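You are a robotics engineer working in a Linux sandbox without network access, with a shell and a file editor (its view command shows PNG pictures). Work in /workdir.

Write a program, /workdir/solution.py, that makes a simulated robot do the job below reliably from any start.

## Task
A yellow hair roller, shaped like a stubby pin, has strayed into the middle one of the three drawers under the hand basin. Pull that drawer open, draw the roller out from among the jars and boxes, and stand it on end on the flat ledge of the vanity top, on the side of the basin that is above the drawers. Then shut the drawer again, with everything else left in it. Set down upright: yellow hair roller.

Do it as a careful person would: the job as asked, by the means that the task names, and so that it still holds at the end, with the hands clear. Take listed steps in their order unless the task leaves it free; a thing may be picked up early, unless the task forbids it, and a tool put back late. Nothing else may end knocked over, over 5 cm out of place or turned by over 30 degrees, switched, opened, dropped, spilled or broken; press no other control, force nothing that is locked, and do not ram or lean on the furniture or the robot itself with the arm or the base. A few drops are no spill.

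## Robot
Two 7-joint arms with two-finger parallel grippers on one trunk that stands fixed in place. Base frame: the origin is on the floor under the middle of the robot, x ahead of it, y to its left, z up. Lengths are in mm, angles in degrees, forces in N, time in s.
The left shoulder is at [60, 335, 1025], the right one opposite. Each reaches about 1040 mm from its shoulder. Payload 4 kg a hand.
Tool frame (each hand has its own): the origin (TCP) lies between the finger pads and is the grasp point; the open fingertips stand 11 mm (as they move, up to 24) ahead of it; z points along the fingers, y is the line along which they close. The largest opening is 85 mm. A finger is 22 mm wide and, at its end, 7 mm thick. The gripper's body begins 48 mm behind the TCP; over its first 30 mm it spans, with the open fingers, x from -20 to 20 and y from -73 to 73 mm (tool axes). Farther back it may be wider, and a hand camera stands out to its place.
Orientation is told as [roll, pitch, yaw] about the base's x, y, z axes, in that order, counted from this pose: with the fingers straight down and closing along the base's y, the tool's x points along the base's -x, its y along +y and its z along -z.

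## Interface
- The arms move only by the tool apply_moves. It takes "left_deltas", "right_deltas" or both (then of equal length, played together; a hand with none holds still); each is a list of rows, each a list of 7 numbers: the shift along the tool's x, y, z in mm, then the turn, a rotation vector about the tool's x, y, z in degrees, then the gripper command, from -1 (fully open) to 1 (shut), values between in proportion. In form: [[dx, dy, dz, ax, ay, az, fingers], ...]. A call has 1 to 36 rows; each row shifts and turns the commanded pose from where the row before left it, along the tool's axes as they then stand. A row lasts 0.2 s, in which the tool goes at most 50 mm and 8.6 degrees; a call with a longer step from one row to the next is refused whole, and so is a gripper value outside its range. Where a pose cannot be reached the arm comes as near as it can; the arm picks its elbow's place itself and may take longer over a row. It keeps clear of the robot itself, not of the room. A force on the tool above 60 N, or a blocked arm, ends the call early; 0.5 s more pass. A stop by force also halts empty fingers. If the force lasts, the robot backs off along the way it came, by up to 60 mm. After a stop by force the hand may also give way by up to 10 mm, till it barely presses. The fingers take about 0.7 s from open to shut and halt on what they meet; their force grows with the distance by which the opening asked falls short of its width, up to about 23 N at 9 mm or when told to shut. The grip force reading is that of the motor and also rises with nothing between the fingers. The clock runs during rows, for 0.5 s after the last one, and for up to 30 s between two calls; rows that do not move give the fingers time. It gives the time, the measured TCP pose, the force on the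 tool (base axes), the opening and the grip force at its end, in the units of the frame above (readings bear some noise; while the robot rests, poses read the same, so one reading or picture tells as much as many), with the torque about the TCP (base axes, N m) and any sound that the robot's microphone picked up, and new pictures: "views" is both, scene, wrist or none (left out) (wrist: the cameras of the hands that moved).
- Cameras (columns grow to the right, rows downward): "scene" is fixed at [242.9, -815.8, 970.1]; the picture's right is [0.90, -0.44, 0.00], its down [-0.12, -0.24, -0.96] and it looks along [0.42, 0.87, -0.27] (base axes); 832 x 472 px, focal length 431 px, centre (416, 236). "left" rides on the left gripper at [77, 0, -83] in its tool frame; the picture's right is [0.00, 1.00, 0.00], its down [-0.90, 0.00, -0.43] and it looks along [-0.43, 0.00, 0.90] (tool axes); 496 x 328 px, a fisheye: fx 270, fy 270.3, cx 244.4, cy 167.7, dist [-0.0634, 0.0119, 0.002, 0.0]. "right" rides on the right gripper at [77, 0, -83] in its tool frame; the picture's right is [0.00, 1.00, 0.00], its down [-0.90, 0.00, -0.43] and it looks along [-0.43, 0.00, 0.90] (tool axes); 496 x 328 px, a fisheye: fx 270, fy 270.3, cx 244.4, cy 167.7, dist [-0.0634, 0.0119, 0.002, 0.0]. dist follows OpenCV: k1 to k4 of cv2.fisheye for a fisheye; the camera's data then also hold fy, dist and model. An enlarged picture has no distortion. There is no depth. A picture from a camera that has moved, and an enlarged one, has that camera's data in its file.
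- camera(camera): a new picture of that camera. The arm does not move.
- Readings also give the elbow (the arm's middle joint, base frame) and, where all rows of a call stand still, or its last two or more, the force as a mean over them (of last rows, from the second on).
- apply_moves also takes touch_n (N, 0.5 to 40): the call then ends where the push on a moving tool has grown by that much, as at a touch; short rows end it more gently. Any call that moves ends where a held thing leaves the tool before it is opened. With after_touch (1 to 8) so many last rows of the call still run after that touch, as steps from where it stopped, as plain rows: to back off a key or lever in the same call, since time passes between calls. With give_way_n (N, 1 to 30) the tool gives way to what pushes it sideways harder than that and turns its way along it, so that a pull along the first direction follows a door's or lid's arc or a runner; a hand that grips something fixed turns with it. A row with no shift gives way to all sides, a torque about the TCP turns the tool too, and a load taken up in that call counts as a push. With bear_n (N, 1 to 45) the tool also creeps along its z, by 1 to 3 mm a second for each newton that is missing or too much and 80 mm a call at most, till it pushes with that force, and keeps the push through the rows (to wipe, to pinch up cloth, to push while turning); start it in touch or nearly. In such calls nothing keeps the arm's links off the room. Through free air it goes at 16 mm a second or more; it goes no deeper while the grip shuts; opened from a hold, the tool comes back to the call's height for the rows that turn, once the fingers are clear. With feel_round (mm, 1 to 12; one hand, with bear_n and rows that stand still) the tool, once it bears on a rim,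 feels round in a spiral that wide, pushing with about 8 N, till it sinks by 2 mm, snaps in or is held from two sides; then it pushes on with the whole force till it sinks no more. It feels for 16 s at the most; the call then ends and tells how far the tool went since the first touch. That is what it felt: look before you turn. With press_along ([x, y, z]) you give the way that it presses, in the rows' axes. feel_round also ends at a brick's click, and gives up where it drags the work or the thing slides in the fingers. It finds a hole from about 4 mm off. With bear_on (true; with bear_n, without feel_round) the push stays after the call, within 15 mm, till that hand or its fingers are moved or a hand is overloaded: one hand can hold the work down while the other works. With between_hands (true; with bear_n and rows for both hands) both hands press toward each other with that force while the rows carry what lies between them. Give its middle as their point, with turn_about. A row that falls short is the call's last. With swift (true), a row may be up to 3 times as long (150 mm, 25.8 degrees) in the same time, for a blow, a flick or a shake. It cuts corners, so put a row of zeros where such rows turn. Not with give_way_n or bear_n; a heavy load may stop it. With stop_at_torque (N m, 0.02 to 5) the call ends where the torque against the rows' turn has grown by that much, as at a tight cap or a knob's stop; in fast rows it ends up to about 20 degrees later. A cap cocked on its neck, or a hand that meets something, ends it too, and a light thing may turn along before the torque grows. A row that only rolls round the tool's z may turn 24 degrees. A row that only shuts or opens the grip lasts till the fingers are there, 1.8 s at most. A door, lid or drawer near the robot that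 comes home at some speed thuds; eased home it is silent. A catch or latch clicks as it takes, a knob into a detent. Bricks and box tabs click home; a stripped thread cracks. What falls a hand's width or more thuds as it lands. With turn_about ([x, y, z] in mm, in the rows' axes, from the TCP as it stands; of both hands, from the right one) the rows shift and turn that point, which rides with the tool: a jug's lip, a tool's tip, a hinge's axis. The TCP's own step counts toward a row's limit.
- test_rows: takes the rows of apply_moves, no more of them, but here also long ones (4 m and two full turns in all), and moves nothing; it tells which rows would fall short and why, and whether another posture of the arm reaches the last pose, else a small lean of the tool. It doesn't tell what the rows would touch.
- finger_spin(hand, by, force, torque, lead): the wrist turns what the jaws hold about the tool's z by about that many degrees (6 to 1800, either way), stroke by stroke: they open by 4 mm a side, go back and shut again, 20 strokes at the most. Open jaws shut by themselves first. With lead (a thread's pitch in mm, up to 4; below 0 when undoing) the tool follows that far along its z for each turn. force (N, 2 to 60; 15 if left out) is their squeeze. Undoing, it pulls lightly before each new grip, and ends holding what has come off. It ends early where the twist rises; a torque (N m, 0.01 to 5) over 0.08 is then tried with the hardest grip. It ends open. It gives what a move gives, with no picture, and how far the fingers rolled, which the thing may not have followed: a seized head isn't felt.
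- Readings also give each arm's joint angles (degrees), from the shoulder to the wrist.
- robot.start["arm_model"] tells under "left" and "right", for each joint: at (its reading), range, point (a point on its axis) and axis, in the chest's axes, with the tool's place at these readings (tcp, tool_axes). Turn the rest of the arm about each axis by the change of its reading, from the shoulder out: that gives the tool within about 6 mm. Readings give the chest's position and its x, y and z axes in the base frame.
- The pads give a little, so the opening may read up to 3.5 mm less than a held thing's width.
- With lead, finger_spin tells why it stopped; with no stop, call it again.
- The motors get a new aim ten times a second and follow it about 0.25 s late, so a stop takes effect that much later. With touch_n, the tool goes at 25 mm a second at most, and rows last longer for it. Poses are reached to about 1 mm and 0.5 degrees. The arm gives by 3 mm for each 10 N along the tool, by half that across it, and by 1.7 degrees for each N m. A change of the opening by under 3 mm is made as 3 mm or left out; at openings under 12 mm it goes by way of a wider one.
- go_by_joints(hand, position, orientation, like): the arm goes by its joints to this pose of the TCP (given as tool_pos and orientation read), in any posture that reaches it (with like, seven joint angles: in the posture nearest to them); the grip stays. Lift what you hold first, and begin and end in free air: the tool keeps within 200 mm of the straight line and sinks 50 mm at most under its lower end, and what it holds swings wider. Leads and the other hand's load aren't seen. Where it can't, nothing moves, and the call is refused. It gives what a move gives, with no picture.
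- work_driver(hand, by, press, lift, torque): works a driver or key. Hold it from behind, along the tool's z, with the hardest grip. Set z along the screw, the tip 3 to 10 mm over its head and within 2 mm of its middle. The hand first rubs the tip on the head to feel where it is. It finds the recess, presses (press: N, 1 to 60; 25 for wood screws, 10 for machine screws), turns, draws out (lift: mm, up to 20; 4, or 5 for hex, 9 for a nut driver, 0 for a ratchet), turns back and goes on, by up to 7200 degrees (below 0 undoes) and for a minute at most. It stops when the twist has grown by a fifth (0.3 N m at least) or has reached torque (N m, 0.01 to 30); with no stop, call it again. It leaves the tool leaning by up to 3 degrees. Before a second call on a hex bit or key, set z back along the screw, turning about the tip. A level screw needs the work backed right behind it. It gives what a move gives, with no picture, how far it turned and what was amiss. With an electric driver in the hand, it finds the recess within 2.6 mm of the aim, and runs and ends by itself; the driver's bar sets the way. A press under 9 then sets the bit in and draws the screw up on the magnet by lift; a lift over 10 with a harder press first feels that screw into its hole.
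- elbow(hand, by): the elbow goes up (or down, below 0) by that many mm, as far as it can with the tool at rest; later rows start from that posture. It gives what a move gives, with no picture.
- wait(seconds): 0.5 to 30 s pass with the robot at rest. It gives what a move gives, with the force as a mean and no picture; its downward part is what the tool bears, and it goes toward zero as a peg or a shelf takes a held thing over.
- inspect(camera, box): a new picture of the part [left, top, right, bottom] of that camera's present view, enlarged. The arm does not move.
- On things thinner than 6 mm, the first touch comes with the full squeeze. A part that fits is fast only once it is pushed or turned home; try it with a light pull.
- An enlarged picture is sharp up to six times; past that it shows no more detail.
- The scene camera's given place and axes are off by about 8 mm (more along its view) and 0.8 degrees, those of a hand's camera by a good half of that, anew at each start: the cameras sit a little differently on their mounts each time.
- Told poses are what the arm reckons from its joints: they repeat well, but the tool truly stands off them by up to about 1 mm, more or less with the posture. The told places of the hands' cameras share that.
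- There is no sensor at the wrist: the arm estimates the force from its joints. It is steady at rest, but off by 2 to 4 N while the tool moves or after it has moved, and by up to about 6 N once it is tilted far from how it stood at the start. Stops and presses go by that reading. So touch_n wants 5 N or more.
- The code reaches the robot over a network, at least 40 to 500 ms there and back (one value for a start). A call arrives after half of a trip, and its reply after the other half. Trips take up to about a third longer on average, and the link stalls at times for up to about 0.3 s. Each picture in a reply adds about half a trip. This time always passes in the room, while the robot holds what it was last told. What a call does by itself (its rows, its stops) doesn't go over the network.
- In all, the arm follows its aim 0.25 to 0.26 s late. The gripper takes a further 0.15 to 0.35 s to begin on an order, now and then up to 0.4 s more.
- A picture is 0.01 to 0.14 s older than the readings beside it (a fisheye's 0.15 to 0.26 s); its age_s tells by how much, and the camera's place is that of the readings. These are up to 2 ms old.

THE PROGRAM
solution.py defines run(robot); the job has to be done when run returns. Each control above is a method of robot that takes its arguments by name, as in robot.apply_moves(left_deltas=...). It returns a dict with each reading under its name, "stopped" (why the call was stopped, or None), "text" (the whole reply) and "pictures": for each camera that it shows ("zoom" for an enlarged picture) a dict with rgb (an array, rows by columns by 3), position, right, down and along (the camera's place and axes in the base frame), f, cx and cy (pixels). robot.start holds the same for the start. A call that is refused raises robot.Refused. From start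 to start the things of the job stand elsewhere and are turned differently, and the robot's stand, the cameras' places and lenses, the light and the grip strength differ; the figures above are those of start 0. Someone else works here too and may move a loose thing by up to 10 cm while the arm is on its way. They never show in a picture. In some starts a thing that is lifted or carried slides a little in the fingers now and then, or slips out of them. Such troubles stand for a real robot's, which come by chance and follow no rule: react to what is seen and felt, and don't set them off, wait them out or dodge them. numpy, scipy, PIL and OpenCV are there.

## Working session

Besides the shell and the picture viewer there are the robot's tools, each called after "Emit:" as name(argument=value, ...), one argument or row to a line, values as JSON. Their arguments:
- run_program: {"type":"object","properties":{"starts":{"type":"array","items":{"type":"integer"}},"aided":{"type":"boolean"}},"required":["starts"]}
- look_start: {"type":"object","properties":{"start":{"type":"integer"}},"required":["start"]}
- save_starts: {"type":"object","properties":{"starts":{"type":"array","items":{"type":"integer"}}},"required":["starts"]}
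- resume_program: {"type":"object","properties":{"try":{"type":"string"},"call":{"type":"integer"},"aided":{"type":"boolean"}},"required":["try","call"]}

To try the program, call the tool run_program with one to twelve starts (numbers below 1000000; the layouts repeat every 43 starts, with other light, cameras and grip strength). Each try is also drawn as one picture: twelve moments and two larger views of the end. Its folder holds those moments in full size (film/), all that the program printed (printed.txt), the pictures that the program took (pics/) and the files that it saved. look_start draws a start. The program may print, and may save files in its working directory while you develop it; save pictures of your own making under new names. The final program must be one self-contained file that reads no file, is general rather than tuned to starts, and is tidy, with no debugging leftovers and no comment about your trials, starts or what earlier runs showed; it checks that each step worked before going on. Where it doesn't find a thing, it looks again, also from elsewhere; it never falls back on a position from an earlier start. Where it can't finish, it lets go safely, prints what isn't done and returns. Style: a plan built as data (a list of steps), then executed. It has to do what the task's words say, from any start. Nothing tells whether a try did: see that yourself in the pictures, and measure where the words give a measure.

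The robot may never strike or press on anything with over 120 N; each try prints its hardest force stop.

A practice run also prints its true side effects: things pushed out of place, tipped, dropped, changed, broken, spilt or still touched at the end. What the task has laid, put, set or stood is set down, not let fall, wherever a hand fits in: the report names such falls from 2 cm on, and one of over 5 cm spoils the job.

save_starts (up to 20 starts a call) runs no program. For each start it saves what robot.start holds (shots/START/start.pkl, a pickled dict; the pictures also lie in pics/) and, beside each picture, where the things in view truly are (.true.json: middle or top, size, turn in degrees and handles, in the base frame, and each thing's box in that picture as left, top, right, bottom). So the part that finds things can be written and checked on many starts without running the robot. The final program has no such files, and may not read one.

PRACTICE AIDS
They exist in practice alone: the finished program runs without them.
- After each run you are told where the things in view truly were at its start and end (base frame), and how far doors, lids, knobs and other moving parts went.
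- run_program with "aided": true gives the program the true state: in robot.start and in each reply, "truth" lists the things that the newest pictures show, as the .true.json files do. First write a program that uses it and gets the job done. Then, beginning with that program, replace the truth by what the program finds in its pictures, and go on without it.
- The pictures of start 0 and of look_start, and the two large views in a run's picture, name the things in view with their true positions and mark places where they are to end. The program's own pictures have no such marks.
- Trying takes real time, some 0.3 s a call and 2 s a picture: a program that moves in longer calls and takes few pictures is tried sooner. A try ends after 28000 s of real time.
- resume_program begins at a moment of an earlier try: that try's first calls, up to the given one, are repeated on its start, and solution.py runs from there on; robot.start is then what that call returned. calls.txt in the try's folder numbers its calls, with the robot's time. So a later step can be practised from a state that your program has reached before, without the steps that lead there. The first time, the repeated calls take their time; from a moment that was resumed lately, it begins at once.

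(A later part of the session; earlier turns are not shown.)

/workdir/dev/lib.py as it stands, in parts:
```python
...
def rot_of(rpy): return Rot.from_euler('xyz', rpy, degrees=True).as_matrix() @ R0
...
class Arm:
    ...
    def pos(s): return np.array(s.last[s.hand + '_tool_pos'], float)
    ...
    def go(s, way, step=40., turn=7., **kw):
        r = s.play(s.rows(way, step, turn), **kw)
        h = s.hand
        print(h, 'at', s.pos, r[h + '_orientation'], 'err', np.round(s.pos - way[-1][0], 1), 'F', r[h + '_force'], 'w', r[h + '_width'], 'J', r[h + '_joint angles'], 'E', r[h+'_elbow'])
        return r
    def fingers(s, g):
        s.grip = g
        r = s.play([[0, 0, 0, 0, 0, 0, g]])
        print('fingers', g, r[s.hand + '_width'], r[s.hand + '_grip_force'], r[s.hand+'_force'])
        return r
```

```bash
cd /workdir/runs/003_start0; ls . pics film; cat calls.txt; cut -c1-420 printed.txt
```

```text
.:
calls.txt
film
film.png
pics
printed.txt
solution.py

film:
00_0s.png
01_6s.png
02_9s.png
03_17s.png
04_21s.png
05_23s.png
06_23s.png
07_26s.png
08_28s.png
09_32s.png
10_38s.png
11_39s.png

pics:
000_left.json
000_left.png
000_right.json
000_right.png
000_scene.json
000_scene.png
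001_left.json
001_left.png
001_scene.json
001_scene.png
002_zoom.json
002_zoom.png
003_left.json
003_left.png
003_scene.json
003_scene.png
004_zoom.json
004_zoom.png
006_left.json
006_left.png
006_scene.json
006_scene.png
008_left.json
008_left.png
009_left.json
009_left.png
009_scene.json
009_scene.png
010_left.json
010_left.png
010_scene.json
010_scene.png
011_left.json
011_left.png
011_scene.json
011_scene.png
012_left.json
012_left.png
012_scene.json
012_scene.png
014_left.json
014_left.png
014_scene.json
014_scene.png
017_left.json
017_left.png
018_zoom.json
018_zoom.png
019_left.json
019_left.png
019_scene.json
019_scene.png
020_zoom.json
020_zoom.png
1 5.7 s apply_moves
2 6.4 s inspect
3 9.3 s apply_moves
4 10.0 s inspect
5 11.6 s apply_moves
6 16.7 s apply_moves
7 19.0 s apply_moves
8 19.4 s camera
9 20.8 s apply_moves
10 23.2 s apply_moves
11 26.1 s apply_moves
12 28.0 s apply_moves
13 30.4 s apply_moves
14 31.5 s apply_moves
15 33.1 s apply_moves
16 34.6 s apply_moves
17 34.9 s camera
18 35.4 s inspect
19 38.3 s apply_moves
20 39.0 s inspect
left at [495.    8.3 498.8] [-0.1, -50.0, 0.2] err [ 0.2  1.3 -0.8] F [2.0, 0.3, -0.2] w 85.3 J [92.1, 103.9, 41.7, 96.8, -32.0, -16.6, 109.9] E [51.9, -76.8, 920.0]
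left at [587.    5.4 423.6] [0.1, -50.0, -0.3] err [ 0.3 -1.6  1.2] F [0.1, 2.0, -0.9] w 85.3 J [77.2, 112.2, 43.5, 74.7, -49.6, -13.4, 133.6] E [152.9, -46.9, 862.1]
fingers -0.3 55.1 0.1 [-0.1, 2.1, -0.9]
left at [647.5   6.9 370.6] [0.1, -50.0, -0.3] err [-0.5 -0.1 -0.4] F [0.5, -1.1, -1.2] w 55.1 J [63.0, 116.9, 39.9, 54.5, -78.8, -15.1, 173.9] E [236.1, -0.1, 830.8]
clock: 16.7
left_tool_pos: [647.5, 6.9, 370.6]
left_orientation: [0.1, -50.0, -0.3]
left_force: [0.5, -1.1, -1.2]
left_moment: [-0.05, -0.14, 0.31]
left_width: 55.1
left_grip_force: 0.0
left_joint angles: [63.0, 116.9, 39.9, 54.5, -78.8, -15.1, 173.9]
left_elbow: [236.1, -0.1, 830.8]
right_tool_pos: [496.4, -219.9, 1065.1]
right_orientation: [0.1, -0.2, -0.1]
right_force: [0.1, 0.4, 0.0]
right_moment: [-0.06, -0.04, -0.05]
right_width: 85.3
right_grip_force: 0.0
right_joint angles: [-22.8, 31.4, -63.7, 78.0, 27.8, 87.0, 141.3]
right_elbow: [253.9, -420.8, 1387.1]
left joints allow a turn about the tool's z of: [0.0, -360.0]
chest position: [-0.1, -0.1, 1024.9]
chest axes: [[1.0, 0.0, 0.0], [0.0, 1.0, 0.0], [0.0, 0.0, 1.0]]
fingers 1 30.8 22.3 [0.1, -2.1, -1.5]
left at [631.9   6.5 371.1] [0.0, -50.2, 0.1] err [ 3.9 -0.5  0.1] F [10.2, -3.7, -1.0] w 30.8 J [65.4, 116.7, 39.2, 57.1, -77.4, -16.1, 170.7] E [221.8, -6.7, 831.9]
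[{'name': 'vanity second drawer', 'centre': [798.0, 7.0, 344.0], 'handles': [[632.0, 7.0, 371.0]], 'moves': 'slides', 'axis': [-1.0, 0.0, 0.0], 'now': 15.6, 'shut_open': [0.0, 288.0]}, {'name': 'vanity top', 'top': [881.0, -123.0, 780.0], 'size': [124.0, 380.0], 'yaw': -90.0}, {'name': 'cotton buds', 'centre': [796.0, -10.0, 310.0], 'size': [85.0, 60.0, 40.0], 'yaw': -87.0, 'tilt': 0, 'foot_top_z': [290.0, 330.0]}, {
left at [547.4   6.6 371.1] [-0.1, -50.2, 0.1] err [-0.6 -0.4  0.1] F [4.6, -3.6, 0.0] w 30.8 J [72.8, 113.8, 29.0, 69.0, -69.3, -25.5, 161.6] E [179.0, -34.9, 852.1]
[{'name': 'vanity second drawer', 'centre': [713.0, 7.0, 344.0], 'handles': [[548.0, 7.0, 371.0]], 'moves': 'slides', 'axis': [-1.0, 0.0, 0.0], 'now': 99.9, 'shut_open': [0.0, 288.0]}, {'name': 'vanity top', 'top': [881.0, -123.0, 780.0], 'size': [124.0, 380.0], 'yaw': -90.0}, {'name': 'lid', 'centre': [644.0, 93.0, 354.0], 'size': [66.0, 66.0, 15.0], 'yaw': -54.0, 'tilt': 0, 'foot_top_z': [346.0, 361.0]}, {'name': '
left at [447.9   6.9 371.5] [-0.2, -49.9, 0.1] err [-0.1 -0.1  0.5] F [5.7, -4.5, 0.1] w 31.3 J [64.1, 109.8, -0.7, 77.6, -58.8, -54.0, 172.0] E [237.9, -24.2, 883.0]
[{'name': 'vanity second drawer', 'centre': [614.0, 7.0, 344.0], 'handles': [[449.0, 7.0, 371.0]], 'moves': 'slides', 'axis': [-1.0, 0.0, 0.0], 'now': 199.3, 'shut_open': [0.0, 288.0]}, {'name': 'vanity top', 'top': [881.0, -123.0, 780.0], 'size': [124.0, 380.0], 'yaw': -90.0}, {'name': 'cotton buds', 'centre': [540.0, -8.0, 310.0], 'size': [85.0, 60.0, 40.0], 'yaw': -90.0, 'tilt': 0, 'foot_top_z': [290.0, 330.0]}, {
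left at [413.4   6.7 371.6] [-0.2, -49.8, -0.1] err [45.4 -0.3  0.6] F [3.2, -5.1, 0.2] w 31.3 J [60.7, 111.0, -10.2, 79.5, -55.2, -63.8, 175.5] E [257.0, -10.0, 874.9]
[{'name': 'vanity second drawer', 'centre': [579.0, 7.0, 344.0], 'handles': [[414.0, 7.0, 371.0]], 'moves': 'slides', 'axis': [-1.0, 0.0, 0.0], 'now': 234.0, 'shut_open': [0.0, 288.0]}, {'name': 'vanity top', 'top': [881.0, -123.0, 780.0], 'size': [124.0, 380.0], 'yaw': -90.0}, {'name': 'cotton buds', 'centre': [505.0, -8.0, 310.0], 'size': [85.0, 60.0, 40.0], 'yaw': -90.0, 'tilt': 0, 'foot_top_z': [290.0, 330.0]}, {
clock: 28.0
left_tool_pos: [413.4, 6.7, 371.6]
left_orientation: [-0.2, -49.8, -0.1]
left_force: [3.2, -5.1, 0.2]
left_moment: [0.29, -0.11, 0.23]
left_width: 31.3
left_grip_force: 22.7
left_joint angles: [60.7, 111.0, -10.2, 79.5, -55.2, -63.8, 175.5]
left_elbow: [257.0, -10.0, 874.9]
left hand out of reach, approached as far as the arm can: row 3 (row 3: the arm would meet the robot's body; short by 5.0 mm and 0.0 degrees)
right_tool_pos: [496.5, -219.9, 1065.0]
right_orientation: [0.1, -0.2, -0.1]
right_force: [0.3, 0.6, -0.2]
right_moment: [-0.05, 0.07, -0.04]
right_width: 85.3
right_grip_force: 0.0
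right_joint angles: [-22.8, 31.4, -63.7, 78.0, 27.8, 87.0, 141.3]
right_elbow: [253.9, -420.8, 1387.1]
left joints allow a turn about the tool's z of: [0.0, -360.0]
chest position: [-0.0, -0.1, 1024.9]
chest axes: [[1.0, 0.0, -0.0001], [0.0, 1.0, 0.0], [0.0001, 0.0, 1.0]]
fingers -0.3 55.6 0.0 [-0.9, -0.1, 0.2]
left at [412.3   7.3 372.8] [-0.2, -49.7, 0.0] err [ 45.    0.6 -37.4] F [-0.9, 0.2, 0.4] w 55.6 J [60.8, 110.9, -10.2, 79.9, -55.2, -63.8, 175.2] E [256.9, -11.1, 876.1]
left at [401.    7.1 420.1] [-0.2, -43.4, 0.3] err [-1.170e+02  1.000e-01 -1.799e+02] F [1.5, 0.1, 0.3] w 55.6 J [60.6, 100.7, -8.3, 92.2, -54.6, -57.4, 171.4] E [267.8, -27.9, 946.9]
fingers -1 85.3 0.1 [1.4, 0.0, 0.1]
[{'name': 'vanity second drawer', 'centre': [579.0, 7.0, 344.0], 'handles': [[414.0, 7.0, 371.0]], 'moves': 'slides', 'axis': [-1.0, 0.0, 0.0], 'now': 234.1, 'shut_open': [0.0, 288.0]}, {'name': 'vanity top', 'top': [881.0, -123.0, 780.0], 'size': [124.0, 380.0], 'yaw': -90.0}, {'name': 'lid', 'centre': [510.0, 93.0, 354.0], 'size': [66.0, 66.0, 15.0], 'yaw': -54.0, 'tilt': 0, 'foot_top_z': [346.0, 361.0]}, {'name': 
left at [517.9   6.3 521.3] [0.2, 0.1, -0.1] err [-0.1 -0.7  1.3] F [-0.3, 0.6, 1.3] w 85.3 J [43.8, 79.4, 16.1, 73.4, -31.0, 31.6, 166.5] E [363.0, 48.3, 1101.0]
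```

View /workdir/runs/003_start0/film.png

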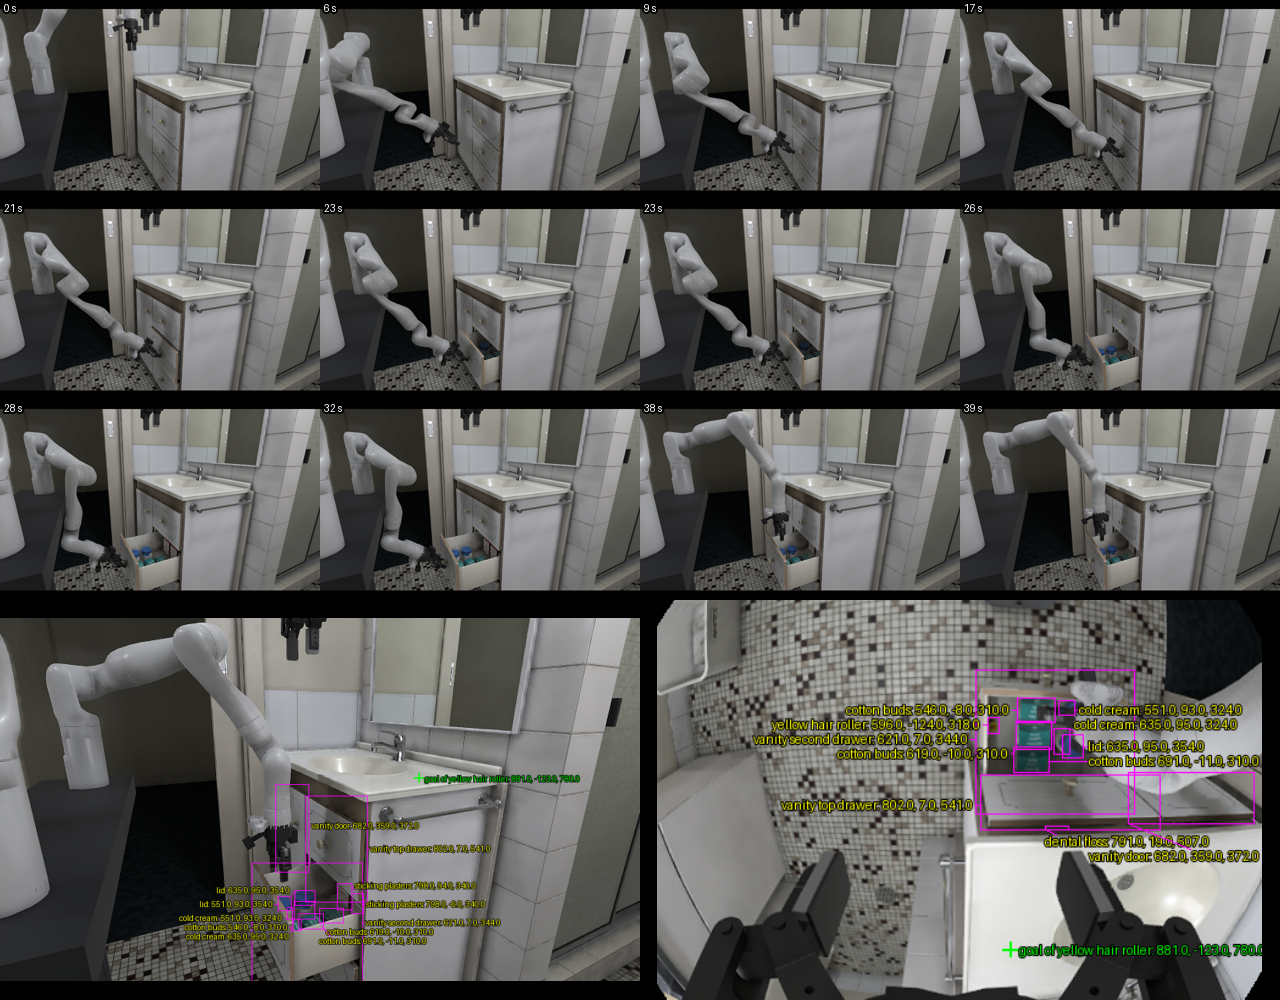

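```bash
cd /workdir; cat > dev/mont.py <<'EOF'
import sys
from PIL import Image, ImageDraw
def mont(files, out, cols=3, w=560):
    ims=[Image.open(f).convert('RGB') for f in files]
    ims=[m.resize((w,int(m.height*w/m.width)),Image.LANCZOS) for m in ims]
    h=max(m.height for m in ims); rows=(len(ims)+cols-1)//cols
    W=Image.new('RGB',(w*cols,h*rows))
    for i,(m,f) in enumerate(zip(ims,files)):
        ImageDraw.Draw(m).text((3,3),'/'.join(f.split('/')[-3:]),fill=(255,0,0))
        W.paste(m,(w*(i%cols),h*(i//cols)))
    W.save(out)
if __name__=='__main__':
    mont(sys.argv[4:],sys.argv[1],int(sys.argv[2]),int(sys.argv[3]))
EOF
cd runs/003_start0/pics; python3 /workdir/dev/mont.py /tmp/m.png 3 520 001_left.png 002_zoom.png 003_left.png 004_zoom.png 006_left.png 008_left.png 012_left.png 019_left.png 020_zoom.png; cat 002_zoom.json; python3 -c "
from PIL import Image; print(Image.open('002_zoom.png').size, Image.open('020_zoom.png').size)"
```

```text
{"position": [381.7, 8.4, 493.3], "right": [-0.0029, 1.0, -0.002], "down": [0.2521, 0.0026, 0.9677], "along": [0.9677, 0.0023, -0.2521], "f": 786.4, "cx": 249.2, "cy": 272.5, "age_s": 0.203}(496, 496) (496, 496)
```

View /tmp/m.png

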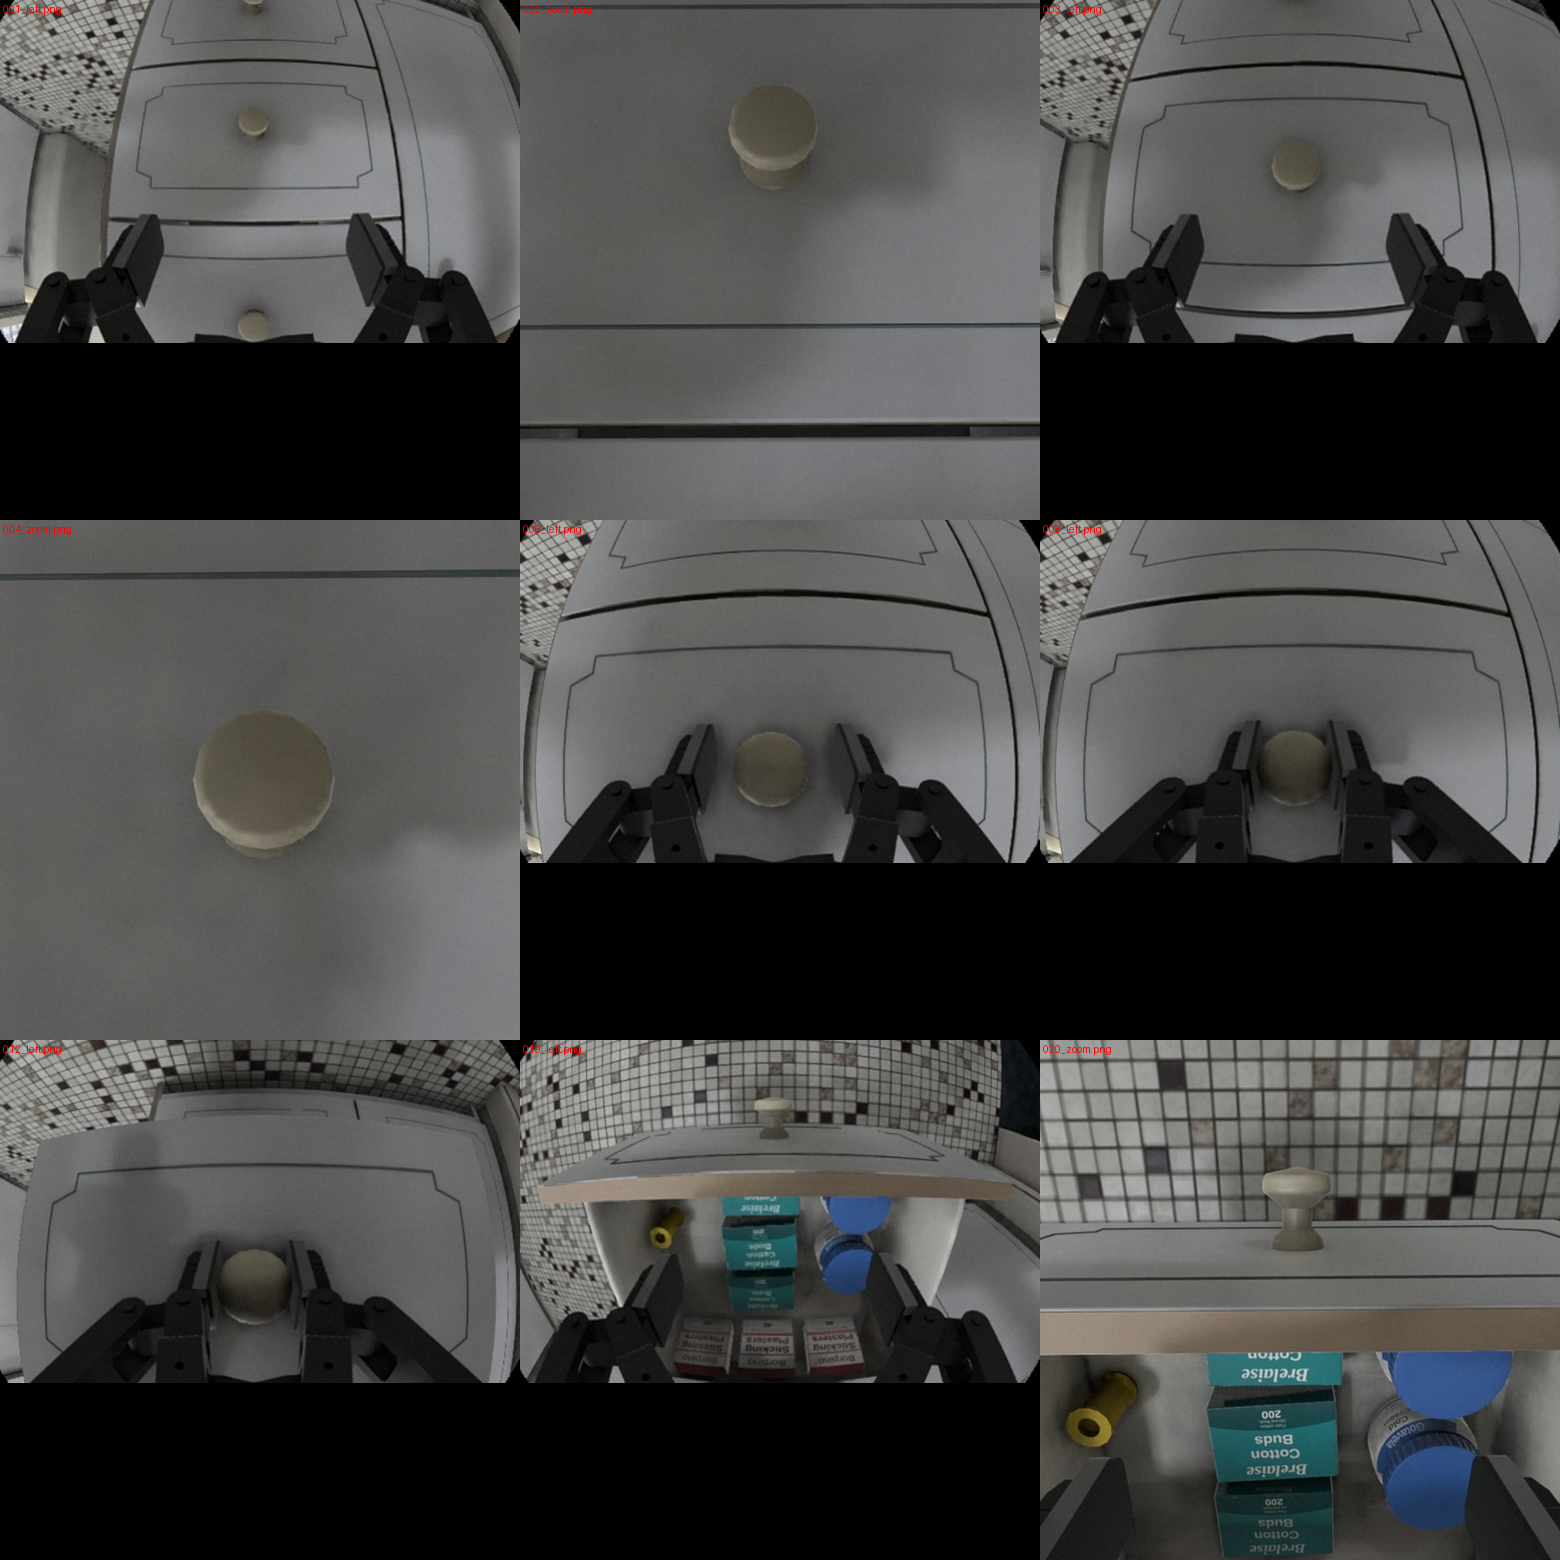

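```bash
cd /workdir; cat > dev/t2.py <<'EOF'
def run(robot):
    L = Arm(robot, 'left'); Rr = Arm(robot, 'right')
    tr = {t['name']: t for t in robot.start['truth']}
    k = np.array(tr['vanity second drawer']['handles'][0])
    log = []
    def keep(name, r): log.append((name, r))
    R = rot_of([0, -35, 0]); z = R[:, 2]
    keep('far', L.go([((450, k[1] + 60, 800), rot_of([0, -15, 0])), (k - 250 * z, R)], views='wrist'))
    keep('near', L.go([(k - 70 * z, R)], views='wrist'))
    L.fingers(-0.3)
    keep('at', L.go([(k + [0, 0, 0], R)], step=20, views='wrist'))
    L.fingers(1)
    r = L.go([(k + [-280, 0, 0], R)], step=15)
    print([l for l in r['text'].split('\n') if 'reach' in l])
    L.fingers(-0.3)
    p = L.pos
    r = L.go([(p - 30 * z + [0, 0, 30], rot_of([0, -25, 0])), (p + [-10, 0, 170], rot_of([0, -10, 0]))])
    print([l for l in r['text'].split('\n') if 'reach' in l])
    if L.pos[2] < 510: return
    L.grip = -1
    r = L.go([((k[0] - 130, k[1], 620), rot_of([0, 0, 0]))], views='wrist'); keep('over', r)
    keep('zoom', robot.inspect(camera='left', box=[124, 0, 364, 240]))
    r = L.go([((k[0] - 130, k[1] + 90, 560), rot_of([0, 0, 0]))], views='wrist'); keep('over2', r)
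    r = L.go([((k[0] - 130, k[1] - 90, 560), rot_of([0, 0, 0]))], views='wrist'); keep('over3', r)
    pickle.dump(log, open('log.pkl', 'wb'))
EOF
cat dev/lib.py dev/t2.py > solution.py
```

```text
(no output)
```

Emit:
run_program(
  starts=[0,1,2,3],
  aided=true,
)

```text
start 0: the program ran to its end; ended at 29 s after 12 calls; force stops 0; side effects: none; picture: runs/004_start0/film.png
truly, at the start (base frame, mm): vanity second drawer middle [813.0, 7.0, 344.0], slid to 0.0 (shut 0.0, open 288.0); vanity top top [881.0, -123.0, 780.0], turned -90.0 degrees
truly, at the end (base frame, mm): vanity second drawer middle [537.0, 7.0, 344.0], slid to 276.0 (shut 0.0, open 288.0); yellow hair roller middle [512.0, -124.0, 318.0], turned -48.0 degrees; vanity top top [881.0, -123.0, 780.0], turned -90.0 degrees; cotton buds middle [536.0, -10.0, 310.0], turned -87.0 degrees; cotton buds middle [463.0, -8.0, 310.0], turned -90.0 degrees; lid middle [552.0, 95.0, 354.0], turned -53.0 degrees; lid middle [468.0, 93.0, 354.0], turned -54.0 degrees; cotton buds middle [608.0, -11.0, 310.0], turned -88.0 degrees; sticking plasters middle [714.0, -105.0, 340.0], turned -90.0 degrees; vanity top drawer middle [802.0, 7.0, 541.0], slid to 0.0 (shut 0.0, open 288.0); cold cream middle [552.0, 95.0, 324.0], turned -53.0 degrees; cold cream middle [468.0, 93.0, 324.0], turned -54.0 degrees; sticking plasters middle [714.0, -6.0, 340.0], turned -90.0 degrees; sticking plasters middle [714.0, 94.0, 340.0], turned -90.0 degrees
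truly, parts that move: vanity second drawer slides from 0 (shut) to 288 (open) mm: 0 at the start, 0 to 276 on the way, 276 at the end; vanity top drawer slides from 0 (shut) to 288 (open) mm: 0 at the start, 0 to 0 on the way, 0 at the end; vanity door turns from 0 (shut) to 92 (open) degrees: 0 at the start, 0 to 0 on the way, 0 at the end; vanity lowest drawer slides from 0 (shut) to 288 (open) mm: 0 at the start, 0 to 0 on the way, 0 at the end
left at [504.7   6.6 575.8] [-0.3, -35.0, 0.1] err [ 0.1 -0.4  0. ] F [-0.8, -0.3, 0.7] w 85.3 J [81.2, 84.9, 44.3, 104.7, 32.5, -18.5, 68.8] E [130.9, -82.8, 1058.0]
left at [607.8   8.9 428. ] [0.4, -35.1, -0.1] err [-0.   1.9 -0.3] F [0.2, 0.9, -1.6] w 85.3 J [64.6, 102.6, 40.3, 72.6, 34.4, -8.5, 67.6] E [241.9, -36.9, 929.1]
fingers -0.3 55.1 0.1 [0.3, 0.8, -1.7]
left at [647.9   6.5 370.8] [-0.1, -34.9, 0.2] err [-0.1 -0.5 -0.2] F [-0.7, -0.3, -0.5] w 55.1 J [54.3, 108.6, 34.3, 54.3, 39.4, 0.6, 70.0] E [297.0, 10.9, 887.2]
fingers 1 30.8 22.7 [-0.6, 0.8, -0.2]
left at [371.7   6.7 372. ] [-0.3, -35.4, 0.2] err [ 3.7 -0.3  1. ] F [5.0, 1.6, 2.2] w 30.8 J [61.2, 103.3, -7.0, 88.4, 126.8, 47.6, -9.4] E [262.0, -26.0, 929.2]
[]
fingers -0.3 55.6 0.0 [0.7, 0.6, 0.0]
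left at [358.8   7.2 540.2] [0.2, -9.6, -0.2] err [-2.9  0.6 -1.8] F [3.0, 1.1, -2.0] w 55.6 J [52.0, 71.4, -0.7, 107.1, 117.0, 9.4, 11.1] E [310.1, 19.0, 1158.9]
[]
left at [517.7   6.5 620.2] [0.1, 0.2, 0.0] err [-0.3 -0.5  0.2] F [2.7, 1.3, -0.4] w 85.3 J [52.5, 70.5, 32.4, 80.2, 132.7, -43.4, -2.3] E [307.1, 18.1, 1162.1]
left at [518.5  96.2 560.5] [-0.3, -0.5, -0.1] err [ 0.5 -0.8  0.5] F [0.8, 1.0, 0.4] w 85.3 J [41.9, 73.3, 24.8, 88.5, 126.9, -30.0, 14.6] E [364.1, 64.9, 1143.1]
left at [517.2 -81.8 558.3] [0.5, -0.1, 0.0] err [-0.8  1.2 -1.7] F [0.7, 2.1, -0.5] w 85.3 J [57.0, 82.3, 34.3, 61.6, 133.0, -49.0, -16.4] E [293.0, -16.9, 1077.9]

start 1: the program ran to its end; ended at 28 s after 12 calls; force stops 0; side effects: none; picture: runs/004_start1/film.png
truly, at the start (base frame, mm): vanity second drawer middle [913.0, 57.0, 344.0], slid to 0.0 (shut 0.0, open 288.0); vanity top top [981.0, -73.0, 780.0], turned -90.0 degrees
truly, at the end (base frame, mm): vanity second drawer middle [638.0, 57.0, 344.0], slid to 275.2 (shut 0.0, open 288.0); yellow hair roller middle [612.0, -64.0, 318.0], turned 176.0 degrees; vanity top top [981.0, -73.0, 780.0], turned -90.0 degrees; cotton buds middle [637.0, 56.0, 310.0], turned -87.0 degrees; cotton buds middle [564.0, 58.0, 310.0], turned -90.0 degrees; cotton buds middle [709.0, 55.0, 310.0], turned -88.0 degrees; lid middle [653.0, 161.0, 354.0], turned -53.0 degrees; lid middle [569.0, 159.0, 354.0], turned -54.0 degrees; sticking plasters middle [815.0, -40.0, 340.0], turned -90.0 degrees; vanity top drawer middle [902.0, 57.0, 541.0], slid to 0.0 (shut 0.0, open 288.0); sticking plasters middle [815.0, 60.0, 340.0], turned -90.0 degrees; cold cream middle [653.0, 161.0, 324.0], turned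 -53.0 degrees; cold cream middle [569.0, 159.0, 324.0], turned -54.0 degrees; sticking plasters middle [815.0, 160.0, 340.0], turned -90.0 degrees
truly, parts that move: vanity second drawer slides from 0 (shut) to 288 (open) mm: 0 at the start, 0 to 275.2 on the way, 275.2 at the end; vanity top drawer slides from 0 (shut) to 288 (open) mm: 0 at the start, 0 to 0 on the way, 0 at the end; vanity door turns from 0 (shut) to 92 (open) degrees: 0 at the start, 0 to 0 on the way, 0 at the end; vanity lowest drawer slides from 0 (shut) to 288 (open) mm: 0 at the start, 0 to 0 on the way, 0 at the end
left at [604.3  56.7 576.2] [0.2, -35.1, -0.2] err [-0.3 -0.3  0.4] F [0.5, -0.6, 1.6] w 85.1 J [65.1, 84.2, 43.5, 97.3, 35.5, -20.0, 78.5] E [243.0, -46.8, 1062.9]
left at [707.8  56.7 427.4] [-0.2, -34.9, 0.2] err [-0.  -0.3 -0.9] F [0.9, -0.7, 2.9] w 85.1 J [45.8, 101.3, 32.8, 59.4, 43.4, -4.0, 77.2] E [351.9, 38.9, 939.1]
fingers -0.3 55.3 0.0 [0.5, -0.4, 3.0]
left at [748.5  57.7 371.4] [-0.1, -34.9, 0.2] err [0.5 0.7 0.4] F [1.4, -1.1, 2.0] w 55.3 J [32.0, 110.2, 13.3, 34.3, 51.4, 11.6, 91.5] E [397.1, 126.0, 878.1]
fingers 1 30.8 25.1 [-0.4, 1.3, 2.8]
left at [472.6  56.6 371.5] [-0.6, -35.6, 0.4] err [ 4.6 -0.4  0.5] F [4.2, 1.4, 3.2] w 30.8 J [37.8, 104.3, -13.1, 86.8, 141.3, 52.3, 4.0] E [385.9, 84.0, 922.0]
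[]
fingers -0.3 55.6 0.1 [0.9, -0.9, 2.5]
left at [459.9  55.2 540.3] [0.6, -9.4, -0.4] err [-2.7 -1.3 -1.2] F [-0.1, -1.4, -0.2] w 55.6 J [48.7, 72.6, 14.8, 100.1, 102.0, -7.2, 32.9] E [330.1, 32.0, 1149.0]
[]
left at [617.3  58.6 620.4] [0.2, 0.1, 0.2] err [-0.7  1.6  0.4] F [-0.5, -1.3, -0.2] w 85.1 J [43.5, 77.2, 40.6, 64.4, 129.6, -55.2, 1.7] E [362.9, 52.2, 1114.2]
left at [619.4 146.1 559.5] [-0.1, -0.1, 0.2] err [ 1.4 -0.9 -0.5] F [0.0, -0.3, 2.2] w 85.1 J [35.8, 80.6, 36.5, 70.1, 125.6, -46.2, 14.8] E [401.1, 92.0, 1090.0]
left at [616.7 -32.  560.1] [0.3, -0.1, -0.1] err [-1.3  1.   0.1] F [-0.3, -2.0, 0.1] w 85.1 J [46.5, 88.4, 42.4, 45.2, 129.1, -59.7, -13.0] E [355.0, 30.1, 1031.9]

start 2: the program ran to its end; ended at 32 s after 12 calls; force stops 0; side effects: none; picture: runs/004_start2/film.png
truly, at the start (base frame, mm): vanity second drawer middle [813.0, 57.0, 344.0], slid to 0.0 (shut 0.0, open 288.0); vanity top top [881.0, -73.0, 780.0], turned -90.0 degrees
truly, at the end (base frame, mm): vanity second drawer middle [534.0, 57.0, 344.0], slid to 279.0 (shut 0.0, open 288.0); yellow hair roller middle [506.0, -57.0, 318.0], turned 157.0 degrees; vanity top top [881.0, -73.0, 780.0], turned -90.0 degrees; cotton buds middle [533.0, 56.0, 310.0], turned -87.0 degrees; cotton buds middle [460.0, 58.0, 310.0], turned -90.0 degrees; cotton buds middle [605.0, 55.0, 310.0], turned -88.0 degrees; lid middle [549.0, 161.0, 354.0], turned -53.0 degrees; lid middle [465.0, 159.0, 354.0], turned -54.0 degrees; sticking plasters middle [711.0, -40.0, 340.0], turned -90.0 degrees; vanity top drawer middle [802.0, 57.0, 541.0], slid to 0.0 (shut 0.0, open 288.0); sticking plasters middle [711.0, 60.0, 340.0], turned -90.0 degrees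; cold cream middle [549.0, 161.0, 324.0], turned -53.0 degrees; cold cream middle [465.0, 159.0, 324.0], turned -54.0 degrees; sticking plasters middle [711.0, 160.0, 340.0], turned -90.0 degrees
truly, parts that move: vanity second drawer slides from 0 (shut) to 288 (open) mm: 0 at the start, 0 to 279 on the way, 279 at the end; vanity top drawer slides from 0 (shut) to 288 (open) mm: 0 at the start, 0 to 0 on the way, 0 at the end; vanity door turns from 0 (shut) to 92 (open) degrees: 0 at the start, 0 to 0 on the way, 0 at the end; vanity lowest drawer slides from 0 (shut) to 288 (open) mm: 0 at the start, 0 to 0 on the way, 0 at the end
left at [504.8  58.6 575. ] [-0.2, -35.0, 0.3] err [ 0.2  1.6 -0.8] F [-1.8, -2.0, -0.6] w 85.1 J [79.1, 86.7, 45.5, 111.5, 25.1, -27.3, 77.3] E [146.9, -81.0, 1044.8]
left at [607.3  55.8 429.4] [0.4, -34.9, -0.5] err [-0.5 -1.2  1.1] F [0.3, -1.6, -0.8] w 85.1 J [64.3, 103.9, 43.3, 79.6, 25.8, -17.3, 75.4] E [243.1, -33.9, 920.1]
fingers -0.3 55.2 0.0 [0.3, -1.7, -0.8]
left at [648.2  57.8 370.8] [-0.2, -34.8, 0.4] err [ 0.2  0.8 -0.2] F [-2.0, -1.8, -0.8] w 55.2 J [55.5, 110.1, 41.0, 62.1, 29.0, -9.2, 75.0] E [288.9, 9.9, 876.2]
fingers 1 31.1 25.8 [-0.7, 1.1, -0.5]
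left at [368.9  59.1 371.3] [0.1, -35.1, 0.0] err [0.9 2.1 0.3] F [2.5, 6.5, 1.8] w 31.1 J [65.2, 104.3, 1.1, 95.4, -45.3, -45.7, 154.0] E [235.8, -38.0, 920.0]
[]
fingers -0.3 55.7 0.1 [-0.7, -0.8, -1.8]
left at [357.3  56.9 540.8] [-0.3, -10.0, -0.3] err [-1.6 -2.  -0.5] F [-2.5, -1.5, -0.3] w 55.7 J [50.0, 71.5, 2.7, 114.8, -20.4, -14.0, 151.2] E [321.0, 28.0, 1158.0]
[]
left at [519.1  57.9 619.7] [0.1, 0.4, 0.2] err [ 1.1  0.9 -0.3] F [-0.3, -0.4, -0.1] w 85.1 J [33.3, 64.9, 4.9, 85.8, -9.0, 30.1, 156.4] E [381.9, 124.9, 1203.1]
left at [518.3 145.5 560.7] [0.1, -0.4, 0.1] err [ 0.3 -1.5  0.7] F [-2.9, -1.3, -1.6] w 85.1 J [21.0, 70.0, -1.5, 92.0, 5.3, 17.8, 153.4] E [431.1, 193.8, 1169.2]
left at [516.7 -31.4 559.5] [-0.2, 0.2, 0.1] err [-1.3  1.6 -0.5] F [-0.5, -0.8, 0.0] w 85.1 J [38.0, 75.5, -0.2, 70.6, -0.2, 33.9, 142.1] E [384.0, 83.2, 1130.0]

start 3: the program ran to its end; ended at 28 s after 12 calls; force stops 0; side effects: none; picture: runs/004_start3/film.png
truly, at the start (base frame, mm): vanity second drawer middle [813.0, 7.0, 344.0], slid to 0.0 (shut 0.0, open 288.0); vanity top top [881.0, -123.0, 780.0], turned -90.0 degrees
truly, at the end (base frame, mm): vanity second drawer middle [537.0, 7.0, 344.0], slid to 276.6 (shut 0.0, open 288.0); yellow hair roller middle [473.0, -94.0, 318.0], turned -159.0 degrees; vanity top top [881.0, -123.0, 780.0], turned -90.0 degrees; cotton buds middle [536.0, 6.0, 310.0], turned -87.0 degrees; cotton buds middle [462.0, 8.0, 310.0], turned -90.0 degrees; cotton buds middle [607.0, 5.0, 310.0], turned -88.0 degrees; lid middle [552.0, 111.0, 354.0], turned -53.0 degrees; lid middle [467.0, 109.0, 354.0], turned -54.0 degrees; sticking plasters middle [713.0, -90.0, 340.0], turned -90.0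 degrees; vanity top drawer middle [802.0, 7.0, 541.0], slid to 0.0 (shut 0.0, open 288.0); sticking plasters middle [713.0, 10.0, 340.0], turned -90.0 degrees; cold cream middle [552.0, 111.0, 324.0], turned -53.0 degrees; cold cream middle [467.0, 109.0, 324.0], turned -54.0 degrees; sticking plasters middle [713.0, 110.0, 340.0], turned -90.0 degrees
truly, parts that move: vanity second drawer slides from 0 (shut) to 288 (open) mm: 0 at the start, 0 to 276.6 on the way, 276.6 at the end; vanity top drawer slides from 0 (shut) to 288 (open) mm: 0 at the start, 0 to 0 on the way, 0 at the end; vanity door turns from 0 (shut) to 92 (open) degrees: 0 at the start, 0 to 0 on the way, 0 at the end; vanity lowest drawer slides from 0 (shut) to 288 (open) mm: 0 at the start, 0 to 0 on the way, 0 at the end
left at [504.    6.6 576.4] [-0.2, -35.0, 0.0] err [-0.6 -0.4  0.6] F [0.4, 0.2, 0.2] w 85.1 J [83.3, 86.8, 47.6, 104.9, 38.9, -20.7, 60.0] E [116.1, -87.1, 1044.1]
left at [608.1   8.  427.5] [0.1, -34.9, 0.1] err [ 0.3  1.  -0.8] F [-0.4, 1.0, 0.6] w 85.1 J [65.3, 103.2, 41.9, 72.4, 41.7, -9.6, 58.6] E [237.0, -38.0, 925.1]
fingers -0.3 55.3 0.1 [-0.2, 1.0, 0.2]
left at [648.    7.6 370.8] [0.2, -34.9, 0.1] err [ 0.   0.6 -0.2] F [0.8, 0.0, 1.0] w 55.3 J [54.1, 108.6, 33.8, 54.2, 48.3, 1.0, 61.7] E [299.2, 12.0, 887.0]
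fingers 1 30.8 39.7 [2.2, -0.6, 0.8]
left at [371.7   6.5 370.9] [-0.2, -35.5, 0.2] err [ 3.7 -0.5 -0.1] F [5.6, -3.4, -0.5] w 30.8 J [60.3, 103.6, -8.2, 88.1, 126.8, 48.7, -8.2] E [267.3, -23.0, 926.9]
[]
fingers -0.3 55.3 0.0 [0.4, 1.4, 0.4]
left at [357.2   6.4 540.2] [0.3, -9.8, -0.3] err [-4.5 -0.2 -0.6] F [1.0, 1.4, -0.3] w 55.3 J [52.1, 71.4, -1.1, 107.1, 115.9, 10.0, 12.1] E [309.0, 19.0, 1159.1]
[]
left at [517.8   8.1 620.3] [0.0, 0.0, 0.0] err [-0.2  1.1  0.3] F [0.2, 0.3, 0.4] w 85.1 J [53.1, 70.7, 33.5, 80.7, 131.1, -43.7, -1.0] E [304.0, 14.9, 1161.0]
left at [517.9  96.1 560.3] [-0.2, -0.2, 0.0] err [-0.1 -0.9  0.3] F [0.3, 0.3, 1.0] w 85.1 J [42.8, 73.7, 26.3, 88.3, 125.4, -31.5, 15.3] E [360.9, 60.0, 1140.0]
left at [519.  -81.7 559. ] [0.1, -0.1, 0.1] err [ 1.   1.3 -1. ] F [0.2, 1.0, 0.5] w 85.1 J [57.5, 82.6, 36.1, 61.9, 130.2, -49.7, -14.8] E [290.1, -19.0, 1074.9]
```

```bash
cd /workdir; ls runs/004_start0/pics | grep png | tr '\n' ' '; python3 dev/mont.py /tmp/m.png 4 460 runs/004_start{0,1,2,3}/pics/009_left.png runs/004_start{0,1,2,3}/pics/012_left.png runs/004_start{0,1,2,3}/pics/010_zoom.png; python3 -c "
import pickle
log=pickle.load(open('runs/004_start0/log.pkl','rb'))
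for n,r in log:
    if n=='over3':
        for t in r['truth']:
            if 'roller' in t['name'] or 'drawer' in t['name']: print(t)
"
```

```text
000_left.png 000_right.png 000_scene.png 001_left.png 002_left.png 005_left.png 012_left.png 014_zoom.png 015_left.png 016_left.png {'name': 'vanity second drawer', 'centre': [537.0, 7.0, 344.0], 'handles': [[372.0, 7.0, 371.0]], 'moves': 'slides', 'axis': [-1.0, 0.0, 0.0], 'now': 276.0, 'shut_open': [0.0, 288.0]}
{'name': 'yellow hair roller', 'centre': [512.0, -124.0, 318.0], 'size': [28.0, 28.0, 57.0], 'yaw': -48.0, 'tilt': 0, 'foot_top_z': [290.0, 347.0]}
{'name': 'vanity top drawer', 'centre': [802.0, 7.0, 541.0], 'handles': [[648.0, 7.0, 580.0]], 'moves': 'slides', 'axis': [-1.0, 0.0, 0.0], 'now': 0.0, 'shut_open': [0.0, 288.0]}Traceback (most recent call last):
  File "/workdir/dev/mont.py", line 13, in <module>
    mont(sys.argv[4:],sys.argv[1],int(sys.argv[2]),int(sys.argv[3]))
    ~~~~^^^^^^^^^^^^^^^^^^^^^^^^^^^^^^^^^^^^^^^^^^^^^^^^^^^^^^^^^^^^
  File "/workdir/dev/mont.py", line 4, in mont
    ims=[Image.open(f).convert('RGB') for f in files]
         ~~~~~~~~~~^^^
    fp = builtins.open(filename, "rb")
FileNotFoundError: [Errno 2] No such file or directory: 'runs/004_start0/pics/009_left.png'
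```

View /tmp/m.png

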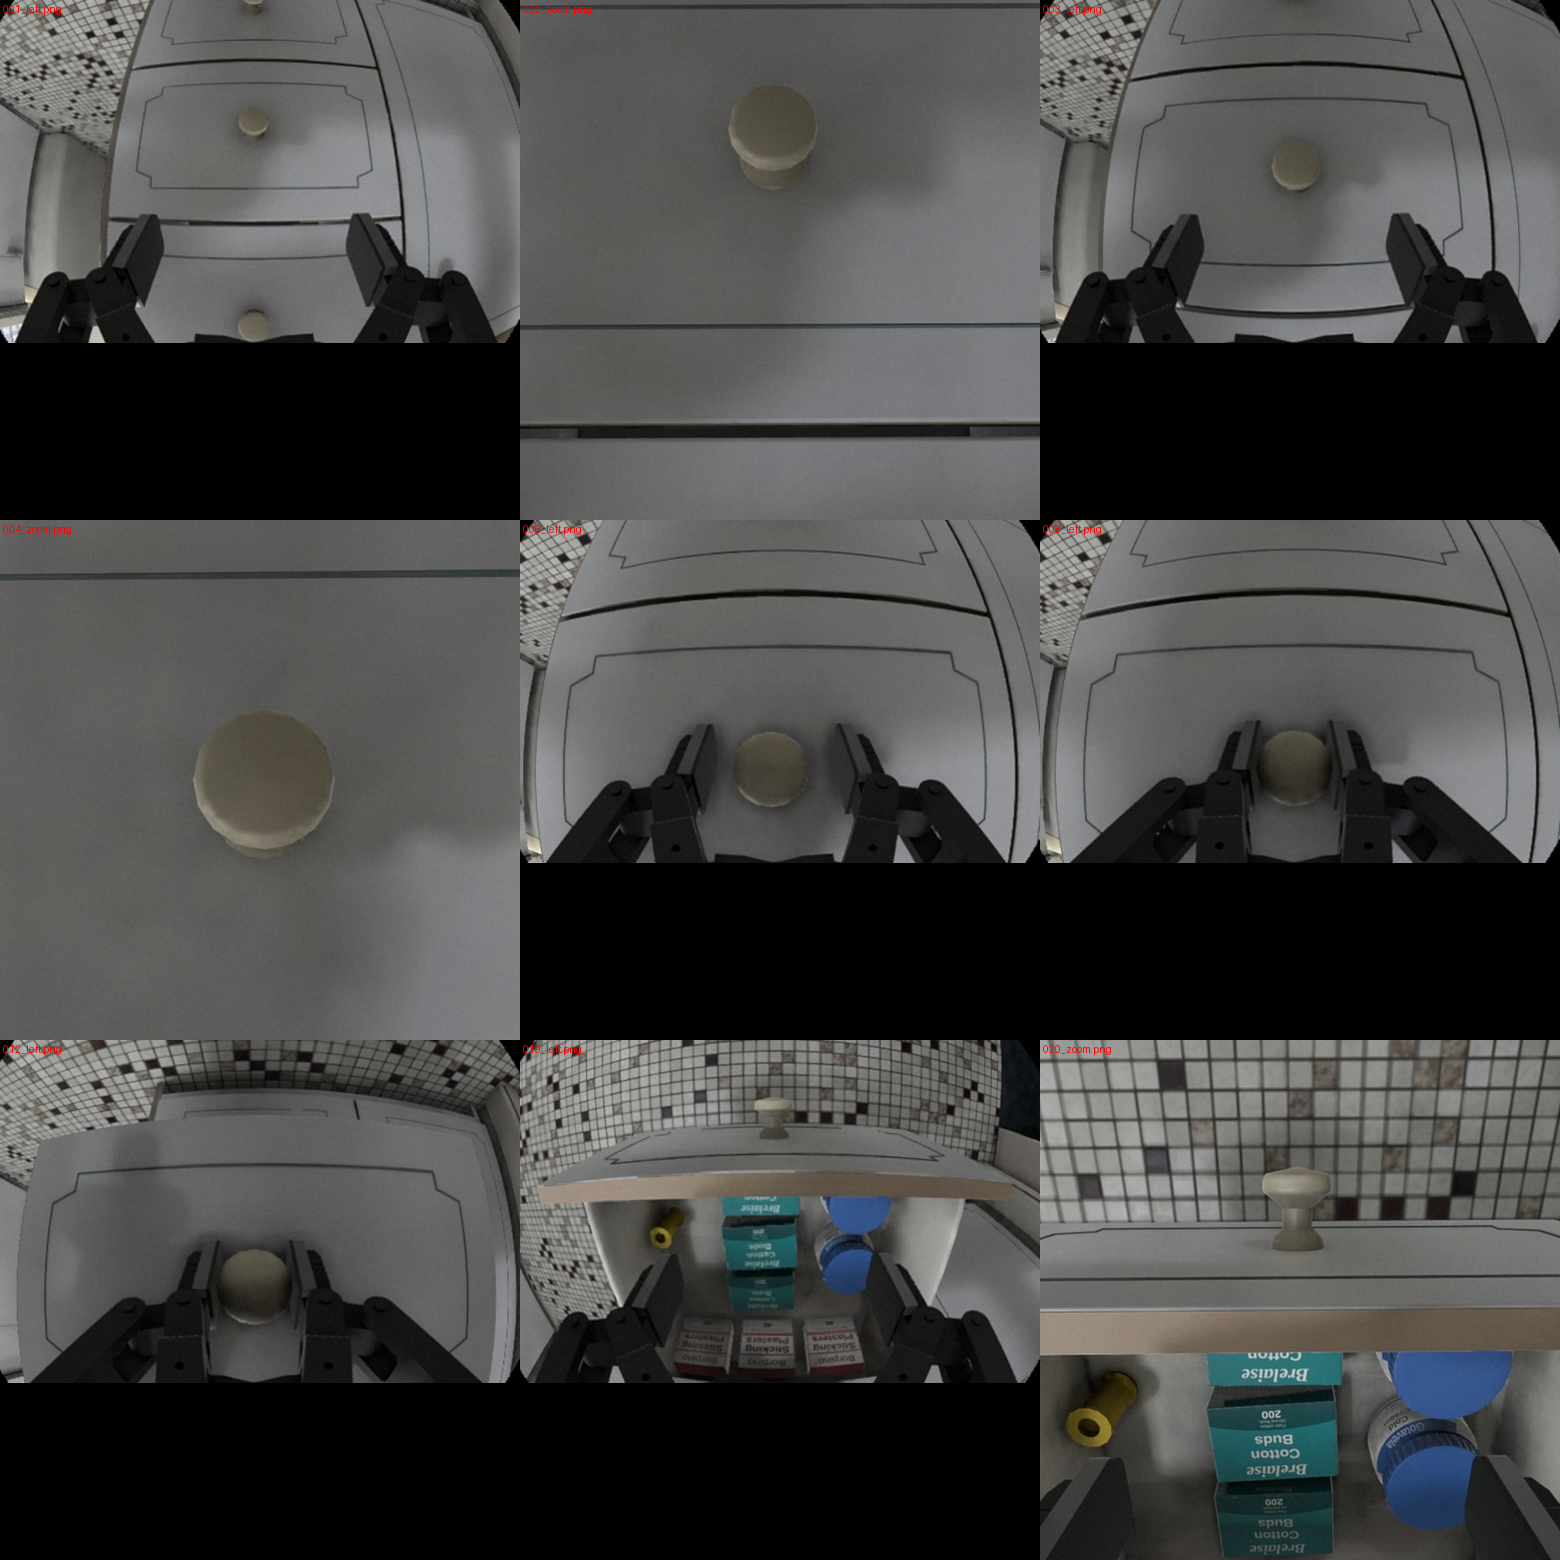

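```bash
cd /workdir; python3 -c "
import pickle,numpy as np
from PIL import Image
rows=[]
for s in range(3):
    d=dict(pickle.load(open(f'runs/004_start{s}/log.pkl','rb')))
    rows.append(np.hstack([d[n]['pictures']['left']['rgb'] for n in ('far','over','over3')]))
Image.fromarray(np.vstack(rows)).save('/tmp/m.png')
"
```

```text
(no output)
```

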